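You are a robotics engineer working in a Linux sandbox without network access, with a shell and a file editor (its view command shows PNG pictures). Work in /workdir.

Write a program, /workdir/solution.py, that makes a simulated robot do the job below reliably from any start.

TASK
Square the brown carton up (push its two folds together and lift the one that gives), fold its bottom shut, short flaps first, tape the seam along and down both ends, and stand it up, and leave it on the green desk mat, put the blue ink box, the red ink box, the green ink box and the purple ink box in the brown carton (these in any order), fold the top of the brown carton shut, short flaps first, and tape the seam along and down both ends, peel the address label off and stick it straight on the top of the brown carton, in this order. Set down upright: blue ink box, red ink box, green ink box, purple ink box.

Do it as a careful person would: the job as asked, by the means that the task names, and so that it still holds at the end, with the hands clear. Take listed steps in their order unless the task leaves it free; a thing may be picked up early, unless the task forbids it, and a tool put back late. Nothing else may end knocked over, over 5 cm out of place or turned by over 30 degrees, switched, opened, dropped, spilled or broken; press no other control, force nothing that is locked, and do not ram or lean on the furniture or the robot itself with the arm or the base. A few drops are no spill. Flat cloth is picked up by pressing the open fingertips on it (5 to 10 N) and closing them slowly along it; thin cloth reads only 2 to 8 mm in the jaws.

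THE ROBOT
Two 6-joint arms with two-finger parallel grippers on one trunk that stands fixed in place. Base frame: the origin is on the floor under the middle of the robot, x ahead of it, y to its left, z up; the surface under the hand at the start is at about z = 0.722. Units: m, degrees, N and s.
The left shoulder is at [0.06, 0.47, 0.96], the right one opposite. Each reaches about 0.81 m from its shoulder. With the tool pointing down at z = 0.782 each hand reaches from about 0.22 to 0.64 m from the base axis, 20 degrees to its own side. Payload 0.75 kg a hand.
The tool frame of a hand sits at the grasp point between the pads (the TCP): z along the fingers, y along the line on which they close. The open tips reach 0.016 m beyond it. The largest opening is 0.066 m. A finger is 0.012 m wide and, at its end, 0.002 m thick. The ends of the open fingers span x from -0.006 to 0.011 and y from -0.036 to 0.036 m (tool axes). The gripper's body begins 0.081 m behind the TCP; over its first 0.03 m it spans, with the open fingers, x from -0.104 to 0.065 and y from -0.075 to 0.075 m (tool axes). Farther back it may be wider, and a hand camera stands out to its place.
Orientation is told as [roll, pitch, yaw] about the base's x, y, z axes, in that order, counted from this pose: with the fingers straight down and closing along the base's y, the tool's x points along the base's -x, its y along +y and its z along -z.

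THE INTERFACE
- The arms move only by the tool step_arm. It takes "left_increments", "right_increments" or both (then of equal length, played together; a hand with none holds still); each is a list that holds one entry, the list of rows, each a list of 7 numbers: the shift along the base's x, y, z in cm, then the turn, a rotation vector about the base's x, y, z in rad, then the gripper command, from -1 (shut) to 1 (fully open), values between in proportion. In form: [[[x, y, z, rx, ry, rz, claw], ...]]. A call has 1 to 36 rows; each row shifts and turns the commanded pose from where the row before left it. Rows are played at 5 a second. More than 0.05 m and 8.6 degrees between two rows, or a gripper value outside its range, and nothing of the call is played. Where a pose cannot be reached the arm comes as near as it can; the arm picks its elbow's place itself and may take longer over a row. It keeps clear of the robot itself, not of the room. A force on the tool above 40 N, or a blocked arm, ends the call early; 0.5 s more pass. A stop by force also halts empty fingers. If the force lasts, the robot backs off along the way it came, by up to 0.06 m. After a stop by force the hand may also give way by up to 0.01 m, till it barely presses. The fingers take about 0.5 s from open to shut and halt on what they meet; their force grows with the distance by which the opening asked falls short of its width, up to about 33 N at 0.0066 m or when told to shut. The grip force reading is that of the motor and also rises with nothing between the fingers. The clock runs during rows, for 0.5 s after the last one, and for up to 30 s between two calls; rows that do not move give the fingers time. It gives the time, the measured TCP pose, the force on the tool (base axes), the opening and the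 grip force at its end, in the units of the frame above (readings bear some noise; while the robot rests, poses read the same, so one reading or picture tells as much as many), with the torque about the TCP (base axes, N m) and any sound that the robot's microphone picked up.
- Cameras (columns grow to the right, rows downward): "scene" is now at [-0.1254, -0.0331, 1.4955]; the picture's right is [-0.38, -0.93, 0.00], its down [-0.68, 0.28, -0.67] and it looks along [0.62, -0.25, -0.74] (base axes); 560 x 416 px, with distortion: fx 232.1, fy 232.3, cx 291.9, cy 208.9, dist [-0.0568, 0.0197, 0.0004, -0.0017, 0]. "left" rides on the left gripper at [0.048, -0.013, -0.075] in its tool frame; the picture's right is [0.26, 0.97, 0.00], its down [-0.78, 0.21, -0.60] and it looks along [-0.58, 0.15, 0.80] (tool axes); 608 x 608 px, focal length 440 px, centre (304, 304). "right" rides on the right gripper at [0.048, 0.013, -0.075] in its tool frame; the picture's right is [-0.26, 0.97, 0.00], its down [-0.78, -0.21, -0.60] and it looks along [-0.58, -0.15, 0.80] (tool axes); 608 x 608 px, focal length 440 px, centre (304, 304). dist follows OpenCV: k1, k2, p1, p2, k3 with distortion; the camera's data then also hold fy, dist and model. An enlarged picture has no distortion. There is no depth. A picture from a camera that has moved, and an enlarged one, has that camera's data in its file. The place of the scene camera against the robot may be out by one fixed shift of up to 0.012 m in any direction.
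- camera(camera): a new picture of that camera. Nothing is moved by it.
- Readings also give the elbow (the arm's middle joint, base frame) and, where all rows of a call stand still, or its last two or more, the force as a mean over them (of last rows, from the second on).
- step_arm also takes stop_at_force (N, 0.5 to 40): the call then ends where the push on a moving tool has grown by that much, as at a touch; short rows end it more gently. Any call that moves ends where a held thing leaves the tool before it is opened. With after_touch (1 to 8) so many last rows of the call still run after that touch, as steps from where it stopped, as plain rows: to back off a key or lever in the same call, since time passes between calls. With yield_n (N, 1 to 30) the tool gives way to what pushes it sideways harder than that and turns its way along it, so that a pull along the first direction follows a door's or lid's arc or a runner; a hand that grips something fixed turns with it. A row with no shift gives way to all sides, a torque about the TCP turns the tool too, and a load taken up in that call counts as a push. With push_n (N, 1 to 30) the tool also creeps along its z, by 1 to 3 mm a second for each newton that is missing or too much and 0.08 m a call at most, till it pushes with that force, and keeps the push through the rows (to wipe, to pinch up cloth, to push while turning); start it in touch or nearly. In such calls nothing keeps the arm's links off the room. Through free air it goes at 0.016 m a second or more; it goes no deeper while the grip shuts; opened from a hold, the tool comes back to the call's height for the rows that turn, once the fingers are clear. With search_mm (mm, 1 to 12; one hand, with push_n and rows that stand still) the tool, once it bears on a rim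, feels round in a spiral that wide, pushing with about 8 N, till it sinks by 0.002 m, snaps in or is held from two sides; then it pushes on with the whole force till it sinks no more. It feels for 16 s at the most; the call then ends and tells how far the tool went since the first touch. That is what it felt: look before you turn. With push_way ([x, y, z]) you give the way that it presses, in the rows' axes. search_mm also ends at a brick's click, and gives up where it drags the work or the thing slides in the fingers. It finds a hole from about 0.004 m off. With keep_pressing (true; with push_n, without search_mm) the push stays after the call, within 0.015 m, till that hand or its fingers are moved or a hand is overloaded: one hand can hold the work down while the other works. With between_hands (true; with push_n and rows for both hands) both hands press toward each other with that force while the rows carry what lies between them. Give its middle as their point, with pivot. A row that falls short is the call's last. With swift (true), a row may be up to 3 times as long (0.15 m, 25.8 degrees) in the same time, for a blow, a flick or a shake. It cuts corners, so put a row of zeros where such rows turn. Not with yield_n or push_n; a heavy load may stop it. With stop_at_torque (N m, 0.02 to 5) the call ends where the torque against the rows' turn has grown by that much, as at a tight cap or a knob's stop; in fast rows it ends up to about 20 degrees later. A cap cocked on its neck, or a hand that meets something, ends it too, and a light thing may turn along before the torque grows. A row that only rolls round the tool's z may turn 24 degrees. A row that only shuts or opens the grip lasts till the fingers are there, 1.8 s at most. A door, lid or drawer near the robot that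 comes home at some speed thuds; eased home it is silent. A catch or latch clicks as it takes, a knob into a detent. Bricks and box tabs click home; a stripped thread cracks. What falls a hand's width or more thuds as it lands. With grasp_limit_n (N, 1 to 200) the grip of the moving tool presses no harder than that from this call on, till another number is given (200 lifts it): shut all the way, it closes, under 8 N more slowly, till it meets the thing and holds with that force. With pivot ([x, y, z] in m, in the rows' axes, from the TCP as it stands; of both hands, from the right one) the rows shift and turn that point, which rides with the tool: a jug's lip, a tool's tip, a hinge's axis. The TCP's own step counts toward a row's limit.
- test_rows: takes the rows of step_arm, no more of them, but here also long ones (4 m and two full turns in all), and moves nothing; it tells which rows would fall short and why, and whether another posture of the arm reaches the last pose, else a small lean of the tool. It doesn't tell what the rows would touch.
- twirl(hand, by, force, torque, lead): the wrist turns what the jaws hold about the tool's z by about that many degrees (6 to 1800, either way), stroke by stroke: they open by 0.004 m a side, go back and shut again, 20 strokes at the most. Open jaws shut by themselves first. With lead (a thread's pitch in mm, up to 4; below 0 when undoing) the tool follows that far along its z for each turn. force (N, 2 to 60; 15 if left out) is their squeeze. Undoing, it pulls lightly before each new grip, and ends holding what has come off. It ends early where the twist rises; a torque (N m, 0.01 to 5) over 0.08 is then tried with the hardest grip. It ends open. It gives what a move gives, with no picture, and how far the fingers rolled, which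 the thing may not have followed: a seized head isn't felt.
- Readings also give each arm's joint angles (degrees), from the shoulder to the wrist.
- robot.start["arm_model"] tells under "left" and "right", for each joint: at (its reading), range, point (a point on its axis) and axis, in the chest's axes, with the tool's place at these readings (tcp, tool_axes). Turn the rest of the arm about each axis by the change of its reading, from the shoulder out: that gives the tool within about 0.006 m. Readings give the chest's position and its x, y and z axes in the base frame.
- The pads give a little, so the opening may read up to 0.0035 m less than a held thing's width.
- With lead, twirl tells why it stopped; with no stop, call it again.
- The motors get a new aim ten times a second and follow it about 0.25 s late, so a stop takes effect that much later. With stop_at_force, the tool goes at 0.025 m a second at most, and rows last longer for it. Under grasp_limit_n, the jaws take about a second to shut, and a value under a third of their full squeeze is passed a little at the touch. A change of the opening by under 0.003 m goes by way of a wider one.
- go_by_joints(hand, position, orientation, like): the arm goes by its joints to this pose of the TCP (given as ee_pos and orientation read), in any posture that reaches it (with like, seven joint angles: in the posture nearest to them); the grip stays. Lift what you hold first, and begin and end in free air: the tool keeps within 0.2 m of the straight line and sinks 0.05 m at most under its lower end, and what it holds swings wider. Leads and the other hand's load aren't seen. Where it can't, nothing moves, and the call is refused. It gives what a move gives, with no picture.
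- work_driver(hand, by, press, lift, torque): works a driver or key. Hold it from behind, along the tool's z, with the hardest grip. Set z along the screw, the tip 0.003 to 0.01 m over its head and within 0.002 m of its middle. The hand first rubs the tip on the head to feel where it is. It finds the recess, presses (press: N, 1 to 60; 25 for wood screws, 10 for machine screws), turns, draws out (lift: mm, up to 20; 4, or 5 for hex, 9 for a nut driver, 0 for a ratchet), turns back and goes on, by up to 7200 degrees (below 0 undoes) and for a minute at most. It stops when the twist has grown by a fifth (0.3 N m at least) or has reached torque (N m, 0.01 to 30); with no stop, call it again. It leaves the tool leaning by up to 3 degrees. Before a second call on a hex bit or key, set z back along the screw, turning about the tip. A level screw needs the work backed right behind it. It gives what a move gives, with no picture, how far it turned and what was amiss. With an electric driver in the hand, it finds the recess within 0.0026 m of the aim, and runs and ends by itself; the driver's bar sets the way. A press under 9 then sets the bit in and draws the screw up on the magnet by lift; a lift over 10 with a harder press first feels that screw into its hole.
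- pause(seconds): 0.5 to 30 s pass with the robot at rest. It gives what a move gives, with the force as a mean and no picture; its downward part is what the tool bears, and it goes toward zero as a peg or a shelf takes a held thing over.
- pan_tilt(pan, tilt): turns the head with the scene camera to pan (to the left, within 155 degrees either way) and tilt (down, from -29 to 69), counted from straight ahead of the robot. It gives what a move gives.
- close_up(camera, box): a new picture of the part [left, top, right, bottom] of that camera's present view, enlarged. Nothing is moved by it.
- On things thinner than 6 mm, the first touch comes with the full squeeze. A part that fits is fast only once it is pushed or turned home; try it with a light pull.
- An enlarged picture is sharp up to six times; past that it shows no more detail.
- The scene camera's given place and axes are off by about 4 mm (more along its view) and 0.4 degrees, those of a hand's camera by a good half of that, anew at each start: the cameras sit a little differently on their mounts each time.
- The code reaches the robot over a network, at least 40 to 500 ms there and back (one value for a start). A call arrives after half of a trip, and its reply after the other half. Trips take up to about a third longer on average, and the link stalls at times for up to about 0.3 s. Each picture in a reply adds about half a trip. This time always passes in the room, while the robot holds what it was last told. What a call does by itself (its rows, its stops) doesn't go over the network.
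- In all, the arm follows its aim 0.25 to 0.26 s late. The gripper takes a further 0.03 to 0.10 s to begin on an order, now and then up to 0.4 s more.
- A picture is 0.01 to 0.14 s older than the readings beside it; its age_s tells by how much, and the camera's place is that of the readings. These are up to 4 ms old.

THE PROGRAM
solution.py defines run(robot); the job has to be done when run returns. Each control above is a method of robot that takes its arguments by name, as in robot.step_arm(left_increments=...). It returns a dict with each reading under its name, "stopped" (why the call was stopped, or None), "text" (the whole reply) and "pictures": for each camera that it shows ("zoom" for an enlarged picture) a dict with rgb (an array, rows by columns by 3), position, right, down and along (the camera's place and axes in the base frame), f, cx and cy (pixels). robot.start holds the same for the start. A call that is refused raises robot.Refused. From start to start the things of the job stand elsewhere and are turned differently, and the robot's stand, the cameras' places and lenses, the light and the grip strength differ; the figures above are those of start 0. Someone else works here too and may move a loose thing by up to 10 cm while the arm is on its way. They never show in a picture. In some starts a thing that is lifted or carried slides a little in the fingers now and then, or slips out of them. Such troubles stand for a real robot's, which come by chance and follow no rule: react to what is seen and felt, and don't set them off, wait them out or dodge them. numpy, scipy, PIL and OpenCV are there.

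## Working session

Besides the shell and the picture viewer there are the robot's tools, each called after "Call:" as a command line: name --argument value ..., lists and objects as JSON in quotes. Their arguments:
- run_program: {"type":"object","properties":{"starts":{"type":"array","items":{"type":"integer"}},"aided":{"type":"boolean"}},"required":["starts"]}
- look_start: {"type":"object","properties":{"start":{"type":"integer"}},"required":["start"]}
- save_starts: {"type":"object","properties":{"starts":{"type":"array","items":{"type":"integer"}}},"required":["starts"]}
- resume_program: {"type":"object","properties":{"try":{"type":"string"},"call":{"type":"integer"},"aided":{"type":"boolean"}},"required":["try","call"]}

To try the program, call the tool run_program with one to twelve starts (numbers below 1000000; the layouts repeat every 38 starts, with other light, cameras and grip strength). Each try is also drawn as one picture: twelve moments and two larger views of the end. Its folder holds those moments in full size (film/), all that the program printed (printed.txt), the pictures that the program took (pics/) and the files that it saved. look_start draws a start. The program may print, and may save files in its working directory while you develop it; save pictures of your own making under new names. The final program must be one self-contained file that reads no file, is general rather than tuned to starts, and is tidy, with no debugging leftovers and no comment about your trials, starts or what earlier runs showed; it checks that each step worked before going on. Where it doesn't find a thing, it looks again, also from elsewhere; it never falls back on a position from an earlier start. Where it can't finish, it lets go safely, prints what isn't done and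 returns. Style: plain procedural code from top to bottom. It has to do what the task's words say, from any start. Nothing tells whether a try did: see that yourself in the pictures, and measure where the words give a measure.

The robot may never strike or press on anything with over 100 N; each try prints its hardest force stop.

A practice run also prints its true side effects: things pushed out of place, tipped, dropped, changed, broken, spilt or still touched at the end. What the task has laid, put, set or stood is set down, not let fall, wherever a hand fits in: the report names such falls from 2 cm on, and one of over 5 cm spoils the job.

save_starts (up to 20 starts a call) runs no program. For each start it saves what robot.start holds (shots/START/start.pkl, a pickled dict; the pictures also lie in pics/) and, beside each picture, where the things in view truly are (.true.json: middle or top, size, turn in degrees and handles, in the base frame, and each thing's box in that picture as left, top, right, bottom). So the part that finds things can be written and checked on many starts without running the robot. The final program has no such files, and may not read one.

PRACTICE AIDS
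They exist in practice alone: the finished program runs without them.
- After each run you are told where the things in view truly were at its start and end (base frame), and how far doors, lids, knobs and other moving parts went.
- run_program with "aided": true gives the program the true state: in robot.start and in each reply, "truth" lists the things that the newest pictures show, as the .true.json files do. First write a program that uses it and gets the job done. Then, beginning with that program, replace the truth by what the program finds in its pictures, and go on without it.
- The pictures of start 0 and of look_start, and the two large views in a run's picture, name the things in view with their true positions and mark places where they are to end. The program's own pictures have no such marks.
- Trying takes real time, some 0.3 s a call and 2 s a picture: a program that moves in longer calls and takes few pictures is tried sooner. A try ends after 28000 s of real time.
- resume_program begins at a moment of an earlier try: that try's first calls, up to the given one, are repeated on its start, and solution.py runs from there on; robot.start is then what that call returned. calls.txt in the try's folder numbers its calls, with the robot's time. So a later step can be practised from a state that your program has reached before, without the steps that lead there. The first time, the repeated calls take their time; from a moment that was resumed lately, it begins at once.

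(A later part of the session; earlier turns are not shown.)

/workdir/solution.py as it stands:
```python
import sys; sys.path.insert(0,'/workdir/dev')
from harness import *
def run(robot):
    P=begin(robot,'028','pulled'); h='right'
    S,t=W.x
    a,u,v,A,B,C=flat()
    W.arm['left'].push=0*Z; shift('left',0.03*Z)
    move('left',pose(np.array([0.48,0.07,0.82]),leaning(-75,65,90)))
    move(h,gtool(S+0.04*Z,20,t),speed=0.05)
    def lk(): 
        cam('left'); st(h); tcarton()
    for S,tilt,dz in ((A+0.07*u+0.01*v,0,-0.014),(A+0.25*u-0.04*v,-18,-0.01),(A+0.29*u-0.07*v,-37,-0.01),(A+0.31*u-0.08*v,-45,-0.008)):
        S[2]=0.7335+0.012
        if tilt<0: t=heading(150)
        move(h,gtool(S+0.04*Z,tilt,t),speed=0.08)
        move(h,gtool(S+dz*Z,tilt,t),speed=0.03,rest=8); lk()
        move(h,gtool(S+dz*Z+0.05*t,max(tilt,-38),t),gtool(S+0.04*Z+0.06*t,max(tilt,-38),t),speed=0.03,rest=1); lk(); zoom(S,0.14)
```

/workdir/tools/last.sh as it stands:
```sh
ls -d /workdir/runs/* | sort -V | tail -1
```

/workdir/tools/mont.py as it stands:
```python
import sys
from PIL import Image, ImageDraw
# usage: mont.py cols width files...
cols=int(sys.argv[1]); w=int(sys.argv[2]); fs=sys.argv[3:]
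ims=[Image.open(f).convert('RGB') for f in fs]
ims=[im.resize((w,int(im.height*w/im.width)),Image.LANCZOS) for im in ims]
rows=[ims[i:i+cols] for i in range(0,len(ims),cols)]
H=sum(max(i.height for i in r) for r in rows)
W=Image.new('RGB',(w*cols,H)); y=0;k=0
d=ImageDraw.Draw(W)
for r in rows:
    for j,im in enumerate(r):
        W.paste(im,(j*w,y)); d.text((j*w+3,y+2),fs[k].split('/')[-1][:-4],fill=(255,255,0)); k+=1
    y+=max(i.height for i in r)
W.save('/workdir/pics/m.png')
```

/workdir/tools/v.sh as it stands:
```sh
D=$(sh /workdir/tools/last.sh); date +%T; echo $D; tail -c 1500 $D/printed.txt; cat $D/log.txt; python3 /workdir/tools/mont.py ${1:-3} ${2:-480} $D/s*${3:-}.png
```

Call:
resume_program --try "028_start18" --call 92 --aided true

```text
start 18: the program ran to its end; ended at 239 s after 27 calls; force stops 0; side effects: wp gun is still touched; picture: runs/031_start18/film.png
truly, at the start (base frame, m): brown carton middle [0.472, -0.085, 0.724], turned -96.0 degrees; green desk mat top [0.47, -0.09, 0.722], turned -90.0 degrees; blue ink box middle [0.378, 0.166, 0.751], turned 46.0 degrees; brown carton inside top [0.423, -0.08, 0.795], turned -96.0 degrees; red ink box middle [0.362, 0.252, 0.751], turned -64.0 degrees; green ink box middle [0.514, 0.183, 0.751], turned -73.0 degrees; purple ink box middle [0.451, 0.26, 0.751], turned 61.0 degrees; address label middle [0.629, 0.224, 0.795], turned -110.0 degrees; brown carton left bottom flap middle [0.389, -0.046, 0.73], turned to 0.0 degrees (shut 90.0, open 0.0); brown carton front bottom flap middle [0.382, -0.076, 0.724], turned to 0.0 degrees (shut 90.0, open 0.0); brown carton left wall middle [0.476, -0.056, 0.73], turned to 2.0 degrees (shut 90.0, open 0.0); brown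 carton back bottom flap middle [0.367, -0.215, 0.733], turned to 0.0 degrees (shut 90.0, open 0.0); brown carton back wall middle [0.457, -0.225, 0.733], turned to 178.0 degrees (shut 90.0, open 0.0); brown carton left top flap middle [0.563, -0.065, 0.73], turned to 0.0 degrees (shut 90.0, open 0.0); brown carton front top flap middle [0.563, -0.095, 0.724], turned to 0.0 degrees (shut 90.0, open 0.0); brown carton back top flap middle [0.548, -0.234, 0.733], turned to 0.0 degrees (shut 90.0, open 0.0)
truly, at the end (base frame, m): brown carton middle [0.471, -0.084, 0.724], turned -95.0 degrees; green desk mat top [0.47, -0.09, 0.722], turned -90.0 degrees; blue ink box middle [0.378, 0.166, 0.751], turned 46.0 degrees; brown carton inside top [0.421, -0.08, 0.795], turned -95.0 degrees; red ink box middle [0.362, 0.252, 0.751], turned -64.0 degrees; purple ink box middle [0.451, 0.26, 0.751], turned 61.0 degrees; address label middle [0.629, 0.224, 0.795], turned -110.0 degrees; red tape gun middle [0.426, -0.323, 0.864], turned 152.0 degrees; brown carton left wall middle [0.473, -0.054, 0.73], turned to 2.0 degrees (shut 90.0, open 0.0); brown carton left bottom flap middle [0.386, -0.047, 0.73], turned to 0.0 degrees (shut 90.0, open 0.0); brown carton left top flap middle [0.56, -0.062, 0.73], turned to 0.0 degrees (shut 90.0, open 0.0); brown carton back wall middle [0.459, -0.224, 0.733], turned to 178.0 degrees (shut 90.0, open 0.0); brown carton front bottom flap middle [0.38, -0.077, 0.724], turned to 0.1 degrees (shut 90.0, open 0.0); brown carton right bottom flap middle [0.369, -0.246, 0.726], turned to -0.0 degrees (shut 90.0, open 0.0); brown carton front top flap middle [0.562, -0.092, 0.724], turned to 0.0 degrees (shut 90.0, open 0.0); brown carton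 back bottom flap middle [0.368, -0.216, 0.732], turned to 0.5 degrees (shut 90.0, open 0.0)
truly, parts that move: brown carton left bottom flap turns from 90 (shut) to 0 (open) degrees: 0 at the start, 0 to 0 on the way, 0 at the end; brown carton front bottom flap turns from 90 (shut) to 0 (open) degrees: 0 at the start, 0 to 0.1 on the way, 0.1 at the end; brown carton left wall turns from 90 (shut) to 0 (open) degrees: 2 at the start, 2 to 2 on the way, 2 at the end; brown carton back bottom flap turns from 90 (shut) to 0 (open) degrees: 0 at the start, 0 to 0.5 on the way, 0.5 at the end; brown carton back wall turns from 90 (shut) to 0 (open) degrees: 178 at the start, 178 to 178 on the way, 178 at the end; brown carton left top flap turns from 90 (shut) to 0 (open) degrees: 0 at the start, 0 to 0 on the way, 0 at the end; brown carton front top flap turns from 90 (shut) to 0 (open) degrees: 0 at the start, 0 to 0.1 on the way, 0 at the end; brown carton back top flap turns from 90 (shut) to 0 (open) degrees: 0 at the start, 0 to 0.5 on the way, 0.2 at the end
```

```bash
cd /workdir && sh tools/v.sh 3 420
```

```text
03:55:04
/workdir/runs/031_start18
98  r p 523 -41 931 e 4 1 11 | 2 1 -2 F 1 0 8 g 21.8
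   C ('470 -85 724', -95, 0) bw178.0 lw2.0
100  r p 460 -37 970 e 1 -1 -4 | 0 1 0 F 2 2 -10 g 21.8
   C ('470 -85 724', -95, 0) bw178.0 lw2.0
104  r p 508 -261 909 e 4 -2 5 | 2 2 -2 F 1 -1 5 g 21.8
   C ('470 -86 727', -95, 2) bw178.0 lw2.0
106  r p 452 -232 951 e 1 -2 -4 | 0 0 0 F 2 1 -10 g 21.8
   C ('470 -85 724', -95, 0) bw178.0 lw2.0
110  r p 514 -323 868 e 1 -1 1 | 1 2 -2 F -3 0 5 g 21.8
   C ('470 -86 727', -95, 2) bw178.0 lw2.0
112  r p 460 -292 914 e -1 0 -2 | 0 0 0 F 7 0 -10 g 21.8
   C ('470 -85 724', -95, 0) bw178.0 lw2.0
116  r p 521 -352 858 e 6 -3 10 | 1 1 -2 F -6 -1 11 g 21.8
   C ('470 -86 739', -95, 5) bw178.0 lw2.0
118  r p 448 -313 912 e -2 -1 -2 | 0 0 0 F 6 1 -10 g 21.8
   C ('470 -85 724', -95, 0) bw178.0 lw2.0
```

```bash
cd /workdir && ls && ls runs | tail -5 && wc -l src/*.py dev/*.py solution.py
```

```text
dev
pics
runs
shots
solution.py
src
start0
tools
027_start18
028_start18
029_start18
030_start18
031_start18
  235 src/10_kin.py
  246 src/20_move.py
  270 src/30_see.py
   82 dev/harness.py
   49 dev/kin.py
  107 dev/lib0.py
   17 solution.py
 1006 total
```

```bash
cd /workdir && cat src/10_kin.py src/20_move.py
```

```text
"""Set up a flat carton, tape its bottom, pack four ink boxes, tape its top and label it."""
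from types import SimpleNamespace as Record

import cv2
import numpy as np
from scipy import ndimage
from scipy.optimize import least_squares
from scipy.spatial.transform import Rotation

HANDS = ("left", "right")
X, Y, Z = np.eye(3)
MAT_Z, TABLE_Z = 0.722, 0.720
MAT_SIZE = np.array([0.30, 0.40])

# All that is known at the moment: the robot, its newest readings, both arms and the things.
W = Record()


class Stuck(Exception):
    """A step could not be done."""


# ---------------------------------------------------------------- geometry

def unit(v):
    v = np.asarray(v, float)
    return v / np.linalg.norm(v)


def dist(a, b):
    return float(np.linalg.norm(np.subtract(a, b)))


def cos(degrees):
    return np.cos(np.radians(degrees))


def sin(degrees):
    return np.sin(np.radians(degrees))


def wrap(angle, period=360.0):
    return (angle + period / 2) % period - period / 2


def heading(yaw):
    return np.array([cos(yaw), sin(yaw), 0.0])


def yaw_of(v):
    return float(np.degrees(np.arctan2(v[1], v[0])))


def from_rotvec(v):
    return cv2.Rodrigues(np.array(v, float))[0]


def to_rotvec(R):
    return Rotation.from_matrix(R).as_rotvec()


def turn(axis, degrees):
    return from_rotvec(unit(axis) * np.radians(degrees))


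def angle_between(R1, R2):
    return float(np.degrees(np.arccos(np.clip((np.trace(R1.T @ R2) - 1) / 2, -1, 1))))


def frame(z, x=None, y=None):
    """Axes with the given z, and with x (or y) as near as can be to the given direction."""
    z = unit(z)
    x = unit(np.cross(y, z) if x is None else x - z * (z @ x))
    return np.column_stack([x, np.cross(z, x), z])


def leaning(yaw, lean, roll=0.0):
    """Tool axes: fingers down, then swung by lean toward yaw; at roll 0 the camera is below."""
    return turn(Z, yaw) @ turn(Y, -lean) @ np.diag([-1.0, 1, -1]) @ turn(Z, roll)


# ---------------------------------------------------------------- arm model

SHOULDER = {"left": np.array([0.06, 0.47, 0.96]), "right": np.array([0.06, -0.47, 0.96])}
JOINT_SIGN = {"left": np.array([-1.0, 1, 1, -1, 1, -1]), "right": np.ones(6)}
JOINT_LOW = np.array([-175.0, -104, 14, -175, -105, -175])
JOINT_HIGH = np.array([175.0, 70, 178, 175, 126, 175])
UPPER_ARM, FOREARM, HAND_LENGTH, UPPER_ARM_RISE = 0.30584, 0.3, 0.1998, 78.78
JOINT_GIVE = np.array([0.72, 0.147, 0.12, 0.9, 0.5, 5.5])  # degrees per N m
TIP = 0.016
FLANGE_TO_TOOL = np.array([[0.0, 0, 1], [0, 1, 0], [-1, 0, 0]])
# Errors of an arm: six joint zeros, its foot's shift and tilt, two link lengths, camera mount.
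ARM_ERROR_SPREAD = np.array([0.7, 0.7, 0.7, 2, 2, 2, 0.004, 0.004, 0.003, 0.006, 0.006, 0.001, 0.001,
                             0.003, 0.003, 0.003, 0.004, 0.004, 0.004])
NO_ERROR = np.zeros(len(ARM_ERROR_SPREAD))


def chain(hand, q, error=NO_ERROR):
    """Fingertip place, tool axes, joint axes and joint places at these joint angles."""
    q = q + error[:6]
    shoulder = SHOULDER[hand] + error[6:9]
    R1 = from_rotvec([error[9], error[10], 0]) @ turn(Z, q[0])
    R3 = R1 @ turn(Y, q[1] + q[2] - 90)
    R4 = R3 @ turn(X, q[3])
    R = R4 @ turn(Y, q[4]) @ turn(X, q[5]) @ FLANGE_TO_TOOL
    rise = UPPER_ARM_RISE - q[1]
    elbow = shoulder + (UPPER_ARM + error[11]) * (R1 @ [cos(rise), 0, sin(rise)])
    wrist = elbow + (FOREARM + error[12]) * R3[:, 0]
    axes = np.array([R1[:, 2], R1[:, 1], R1[:, 1], R3[:, 0], R4[:, 1], R[:, 2]])
    places = np.array([shoulder, shoulder, elbow, wrist, wrist, wrist])
    return wrist + (HAND_LENGTH + TIP) * R[:, 2], R, axes, places


def postures(hand, p, R):
    """Both sets of joint angles that put the fingertips at p; none if that is out of reach."""
    error = W.arm[hand].error
    foot = from_rotvec([error[9], error[10], 0])
    wrist = foot.T @ (p - (HAND_LENGTH + TIP) * R[:, 2] - SHOULDER[hand] - error[6:9])
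    a, b, c = UPPER_ARM + error[11], FOREARM + error[12], np.linalg.norm(wrist)
    if not 0.1 < c < a + b:
        return []
    line = np.degrees(np.arcsin(wrist[2] / c))
    upper = line + np.degrees(np.arccos((a * a + c * c - b * b) / (2 * a * c)))
    fore = line - np.degrees(np.arccos((b * b + c * c - a * a) / (2 * b * c)))
    q1, q2 = yaw_of(wrist), UPPER_ARM_RISE - upper
    M = (foot @ turn(Z, q1) @ turn(Y, -fore)).T @ R @ FLANGE_TO_TOOL.T
    q4, q5, q6 = np.degrees([np.arctan2(M[1, 0], -M[2, 0]), np.arccos(np.clip(M[0, 0], -1, 1)),
                             np.arctan2(M[0, 1], M[0, 2])])
    return [wrap(np.array([q1, q2, 90 - q2 - fore, *wrist_angles]) - error[:6])
            for wrist_angles in ((q4, q5, q6), (q4 + 180, -q5, q6 + 180))]


def posture_near(hand, p, R, near):
    options = [near + wrap(q - near) for q in postures(hand, p, R)]
    return min(options, key=lambda q: np.abs(q - near).sum(), default=None)


def joint_room(q):
    """Degrees left to the nearest end of a joint."""
    return -99.0 if q is None else float(min((q - JOINT_LOW).min(), (JOINT_HIGH - q).min()))


def joint_lag(hand, q, way):
    """Degrees by which the joints rest off their command after moving that way (+1 or -1)."""
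    p, R, axes, places = chain(hand, q)
    masses = [(0.8, p - 0.126 * R[:, 2] - 0.01 * R[:, 0], 6),
              (0.85, 0.35 * places[2] + 0.65 * places[3], 3),
              (0.8, 0.3 * places[1] + 0.7 * places[2], 2)]
    load = W.arm[hand].load
    if load:
        masses.append((load.mass, p + R @ load.centre, 6))
    torque = np.zeros(6)
    for mass, centre, joints in masses:
        lever = centre - places[:joints]
        torque[:joints] += 9.8 * mass * (lever[:, 0] * axes[:joints, 1] - lever[:, 1] * axes[:joints, 0])
    sag = np.array([0, 0.147, 0.12, 0.9, 0.45, 1.5]) * torque
    friction = np.array([0.08, 0.05, 0.05, 0.17, 0.22, 0.2])
    friction = friction + np.array([0, 0.095, 0.09, 0.2, 0.2, 0.5]) * np.abs(torque)
    pushed = JOINT_GIVE * (np.cross(p - places, W.arm[hand].push) * axes).sum(1)
    return sag - way * friction - pushed


# ---------------------------------------------------------------- clearance

def grid(xs, ys, zs, radius):
    return [(x, y, z, radius) for x in xs for y in ys for z in zs]


# Balls (x, y, z, radius) that cover the gripper's body, in tool axes from the fingertips.
BODY_BALLS = np.array(
    grid((-0.013, 0.013), np.linspace(-0.063, 0.063, 8), (-0.108, -0.122), 0.014)
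    + grid((0.035, 0.053), (-0.011, 0.011), (-0.099,), 0.013)
    + grid((-0.098,), (-0.012, 0.012), (-0.125, -0.14), 0.018)
    + grid((-0.078, -0.05), (0,), (-0.138,), 0.024)
    + grid((-0.02,), (0,), (-0.125,), 0.026)
    + grid((0,), (0,), (-0.15, -0.18, -0.21), 0.034))


def finger_balls(gap):
    balls = []
    for back in np.linspace(0.003, 0.087, 15):
        half = min(0.003 + 0.32 * back, 0.026)
        thick = min(0.4 * back, 0.023)
        middle = 0.0025 * (1 - back / 0.1)
        sides = [side * (gap / 2 + out) for side in (-1, 1) for out in (0.003, thick)]
        balls += grid((middle - half, middle + half), sides, (-back,), 0.003)
    return np.array(balls)


def arm_balls(hand, q, gap=None, load=True):
    """Balls that cover the forearm and the hand; the fingers only if their gap is given."""
    p, R, _, places = chain(hand, q, W.arm[hand].error)
    parts = [BODY_BALLS] if gap is None else [BODY_BALLS, finger_balls(gap)]
    if load and W.arm[hand].load:
        parts.append(W.arm[hand].load.balls)
    balls = np.vstack(parts)
    balls[:, :3] = p + balls[:, :3] @ R.T
    forearm = np.column_stack([np.linspace(places[2], places[3], 9), np.full(9, 0.042)])
    return np.vstack([balls, forearm])


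def block(centre, axes, size):
    return Record(centre=np.array(centre, float), axes=axes, half=np.array(size) / 2)


def gap_to_blocks(balls, blocks):
    least = 1.0
    for b in blocks:
        beyond = np.abs((balls[:, :3] - b.centre) @ b.axes) - b.half
        outside = np.linalg.norm(np.maximum(beyond, 0), axis=1) + np.minimum(beyond.max(1), 0)
        least = min(least, (outside - balls[:, 3]).min())
    return float(least)


def gap_between(a, b):
    square = (a[:, None, 0] - b[:, 0]) ** 2 + (a[:, None, 1] - b[:, 1]) ** 2 + (a[:, None, 2] - b[:, 2]) ** 2
    return float((np.sqrt(square) - a[:, 3:] - b[:, 3]).min())


def obstacles(*except_for):
    return [b for name, blocks in W.blocks.items() if name not in except_for for b in blocks]


def other(hand):
    return HANDS[hand == "left"]


def clearance(hand, q, gap=None, ignore=(), load=True):
    """Distance from the arm in that posture to the things about and to the other arm."""
    balls = arm_balls(hand, q, gap, load)
    least = gap_to_blocks(balls, obstacles(*ignore))
    if "arm" not in ignore:
        mate = W.arm[other(hand)]
        least = min(least, gap_between(balls, arm_balls(other(hand), mate.q, mate.gap)) - 0.01)
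    return least
# ---------------------------------------------------------------- moving

OPEN = 0.066
PARKED = {"left": np.array([10.0, -20, 95, 0, 95, 0]), "right": np.array([-35.0, -20, 95, 0, 95, 0])}


def note(reply):
    W.reading = reply
    return reply


def read_joints(hand):
    return np.delete(W.reading[hand + "_joint angles"], 2) * JOINT_SIGN[hand]


def read_pose(hand):
    R = Rotation.from_euler("xyz", W.reading[hand + "_orientation"], degrees=True).as_matrix()
    return np.array(W.reading[hand + "_ee_pos"]), R @ np.diag([-1.0, 1, -1])


def where(hand):
    """The true place of the fingertips and the true tool axes."""
    return chain(hand, read_joints(hand), W.arm[hand].error)[:2]


def force(hand):
    return np.array(W.reading[hand + "_ft_force"])


def jaw_gap(hand):
    return W.reading[hand + "_finger_gap"]


def tcp_pose(hand, q):
    p, R = chain(hand, q)[:2]
    return p - TIP * R[:, 2], R


def adopt_measured(hand):
    arm = W.arm[hand]
    arm.command, arm.q, arm.trim = read_pose(hand), read_joints(hand), np.zeros(6)
    arm.p, arm.R = where(hand)


def row_to(hand, q, gap):
    """The row that brings the joints to q, with their lag allowed for."""
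    arm = W.arm[hand]
    arm.way = np.clip(arm.way + (q - arm.q) / 0.25, -1, 1)
    p, R = tcp_pose(hand, q - joint_lag(hand, q, arm.way) + arm.trim)
    shift, spin = p - arm.command[0], to_rotvec(R @ arm.command[1].T)
    shift *= min(1, 0.0495 / (np.linalg.norm(shift) + 1e-9))
    spin *= min(1, 0.148 / (np.linalg.norm(spin) + 1e-9))
    arm.command = arm.command[0] + shift, from_rotvec(spin) @ arm.command[1]
    arm.q, arm.gap = q, gap
    arm.p, arm.R = chain(hand, q, arm.error)[:2]
    return [float(v) for v in (*(100 * shift), *spin, np.clip(2 * gap / OPEN - 1, -1, 1))]


def play(steps, rest=0, **options):
    """Play lists of (joint angles, gap) for one or both hands; False if the robot stopped."""
    count = max(map(len, steps.values())) + rest
    for first in range(0, count, 36):
        span = range(first, min(first + 36, count))
        rows = {hand + "_increments": [[row_to(hand, *path[min(i, len(path) - 1)]) for i in span]]
                for hand, path in steps.items()}
        if note(W.robot.step_arm(**rows, **options))["stopped"]:
            for hand in steps:
                adopt_measured(hand)
            return False
    return True


def pose(p=None, R=None, gap=None):
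    """A way point for the fingertips; what is left out stays as it is."""
    return Record(p=p, R=R, gap=gap)


def straight_steps(paths, speed, spin_speed, start=None):
    """Joint steps along straight lines through the way points; None if they cannot be reached."""
    now = start or {hand: W.arm[hand] for hand in paths}
    now = {hand: Record(p=a.p, R=a.R, gap=a.gap, q=a.q) for hand, a in now.items()}
    steps = {hand: [] for hand in paths}
    for i in range(max(map(len, paths.values()))):
        ends, seconds = {}, 0.0
        for hand, path in paths.items():
            a, b = now[hand], path[min(i, len(path) - 1)]
            b = pose(*(old if new is None else new for old, new in zip((a.p, a.R, a.gap), (b.p, b.R, b.gap))))
            seconds = max(seconds, dist(a.p, b.p) / speed, angle_between(a.R, b.R) / spin_speed)
            ends[hand] = b
        count = max(1, int(np.ceil(5 * seconds - 0.01)))
        for hand, b in ends.items():
            a = now[hand]
            b.q, spin = a.q, to_rotvec(b.R @ a.R.T)
            for t in np.arange(1, count + 1) / count:
                b.q = posture_near(hand, a.p + t * (b.p - a.p), from_rotvec(t * spin) @ a.R, b.q)
                if joint_room(b.q) < 0:
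                    return None
                steps[hand].append((b.q, a.gap + t * (b.gap - a.gap)))
        now = ends
    return steps


def move_both(paths, speed=0.1, spin_speed=30.0, rest=0, **options):
    steps = straight_steps(paths, speed, spin_speed)
    if steps is None:
        raise Stuck("a place is out of reach")
    return play(steps, rest, **options)


def move(hand, *path, **options):
    return move_both({hand: path}, **options)


def shift(hand, by, **options):
    return move(hand, pose(W.arm[hand].p + by), **options)


def set_jaws(hand, gap, rest=3, **options):
    return play({hand: [(W.arm[hand].q, gap)]}, rest, **options)


def settle(*hands, within=0.0015):
    """In free air, trim the command until the fingertips are where they should be."""
    for _ in range(4):
        off = [h for h in hands
               if dist(where(h)[0], W.arm[h].p) > within or angle_between(where(h)[1], W.arm[h].R) > 1.0]
        if not off:
            return
        for hand in off:
            W.arm[hand].trim = W.arm[hand].trim + 0.9 * (W.arm[hand].q - read_joints(hand))
        play({hand: [(W.arm[hand].q, W.arm[hand].gap)] for hand in off}, rest=1)


def joint_steps(hand, corners, gap, speed):
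    """Joint steps along straight lines in joint space, eased in and out."""
    steps, legs = [], []
    for a, b in zip(corners, corners[1:]):
        if a[4] * b[4] < 0:  # Through the stretched wrist only that one joint may move.
            straight, bend = a + (b - a) * a[4] / (a[4] - b[4]), np.eye(6)[4] * 9 * np.sign(a[4])
            legs += [(a, straight + bend), (straight + bend, straight - bend), (straight - bend, b)]
        else:
            legs.append((a, b))
    for a, b in legs:
        poses = [chain(hand, q)[:2] for q in np.linspace(a, b, 7)]
        pace = max(max(dist(p[0], q[0]) / speed, angle_between(p[1], q[1]) / (200 * speed))
                   for p, q in zip(poses, poses[1:]))
        count = int(max(30 * pace, np.abs(b - a).max() / 9)) + 1
        shares = np.cumsum([0.5] + [1.0] * count + [0.5])
        steps += [(a + (b - a) * t, gap) for t in shares / shares[-1]]
    return steps


def lifted(hand, q, height):
    """A posture with the same wrist angles and the wrist higher, and drawn in if need be."""
    rise = np.degrees(height / 0.45)
    return np.clip(q + [0, -1.3 * rise, 0.5 * rise, 0, 0.8 * rise * cos(q[3]), 0], JOINT_LOW + 2, JOINT_HIGH - 2)


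def plan_route(hand, goal, gap):
    """Corners of the shortest of a few routes in joint space that keeps clear of everything."""
    start = W.arm[hand].q
    routes = [[start, goal]]
    for height in (0.06, 0.13, 0.22):
        a, b = lifted(hand, start, height), lifted(hand, goal, height)
        routes += [[start, b, goal], [start, a, goal], [start, a, b, goal]]
    for height in (0.06, 0.13, 0.22):
        a, b = lifted(hand, start, height), lifted(hand, goal, height)
        aside = PARKED[hand][:3]
        routes.append([start, a, np.r_[aside, a[3:]], np.r_[aside, b[3:]], b, goal])
    ends = [(q, clearance(hand, q, gap)) for q in (start, goal)]
    best, best_lack = None, 1.0
    for route in routes:
        lack = 0.0
        for q, _ in joint_steps(hand, route, gap, 0.12):
            wanted = min([0.035] + [room - 0.002 + 0.001 * np.abs(q - end).max() for end, room in ends])
            lack = max(lack, wanted - clearance(hand, q, gap))
            if lack >= best_lack:
                break
        if lack < best_lack:
            best, best_lack = route, lack
        if lack == 0:
            break
    if best_lack > 0.03:
        raise Stuck("the %s arm finds no free way" % hand)
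    return best


def travel(hand, goal, gap=None, speed=0.18):
    """Go to these joint angles through free air."""
    gap = W.arm[hand].gap if gap is None else gap
    for _ in range(3):
        W.arm[hand].trim = np.zeros(6)
        went = play({hand: joint_steps(hand, plan_route(hand, goal, gap), gap, speed)})
        if not went and W.arm[hand].load:
            return False
        if went:
            if np.abs(read_joints(hand) - goal).max() > 4 or dist(where(hand)[0], W.arm[hand].p) > 0.015:
                go_by_joints(hand, goal)
            return True
    raise Stuck("the %s arm is blocked" % hand)


def go_by_joints(hand, q):
    """Let the robot take the arm to these joint angles, which also makes its command known."""
    arm = W.arm[hand]
    arm.way, arm.trim = np.clip((q - read_joints(hand)) / 2, -1, 1), np.zeros(6)
    p, R = tcp_pose(hand, q - joint_lag(hand, q, arm.way))
    angles = Rotation.from_matrix(R @ np.diag([-1.0, 1, -1])).as_euler("xyz", degrees=True)
    note(W.robot.go_by_joints(hand=hand, position=p.tolist(), orientation=angles.tolist(),
                              like=np.insert(q * JOINT_SIGN[hand], 2, 0).tolist()))
    arm.command, arm.q = (p, R), q
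    arm.p, arm.R = chain(hand, q, arm.error)[:2]
    if W.reading["stopped"]:
        adopt_measured(hand)


def posture_for(hand, *path):
    """The joint angles at the first way point from which the whole path goes best, or None."""
    best, best_score = None, -np.inf
    for q in postures(hand, path[0].p, path[0].R):
        start = {hand: Record(p=path[0].p, R=path[0].R, gap=0.0, q=q)}
        steps = straight_steps({hand: path}, 0.1, 30.0, start)
        if steps is None:
            continue
        angles = np.array([step[0] for step in steps[hand]])
        if np.abs(angles[:, 4]).min() < 10:
            continue
        wrist_room = min((angles - JOINT_LOW)[:, 3:].min(), (JOINT_HIGH - angles)[:, 3:].min())
        score = 20 * min(wrist_room, 12) - abs(q[3])
        if score > best_score:
            best, best_score = q, score
    return best


def approach(hand, *path, speed=0.18):
    """Travel to the first way point, in a posture from which the others can be reached."""
    q = posture_for(hand, *path)
    if q is None:
        raise Stuck("a place is out of the %s arm's reach" % hand)
    return travel(hand, q, path[0].gap, speed)


def park(*hands):
    for hand in hands:
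        if np.abs(W.arm[hand].q - PARKED[hand]).max() > 1:
            travel(hand, PARKED[hand])
```

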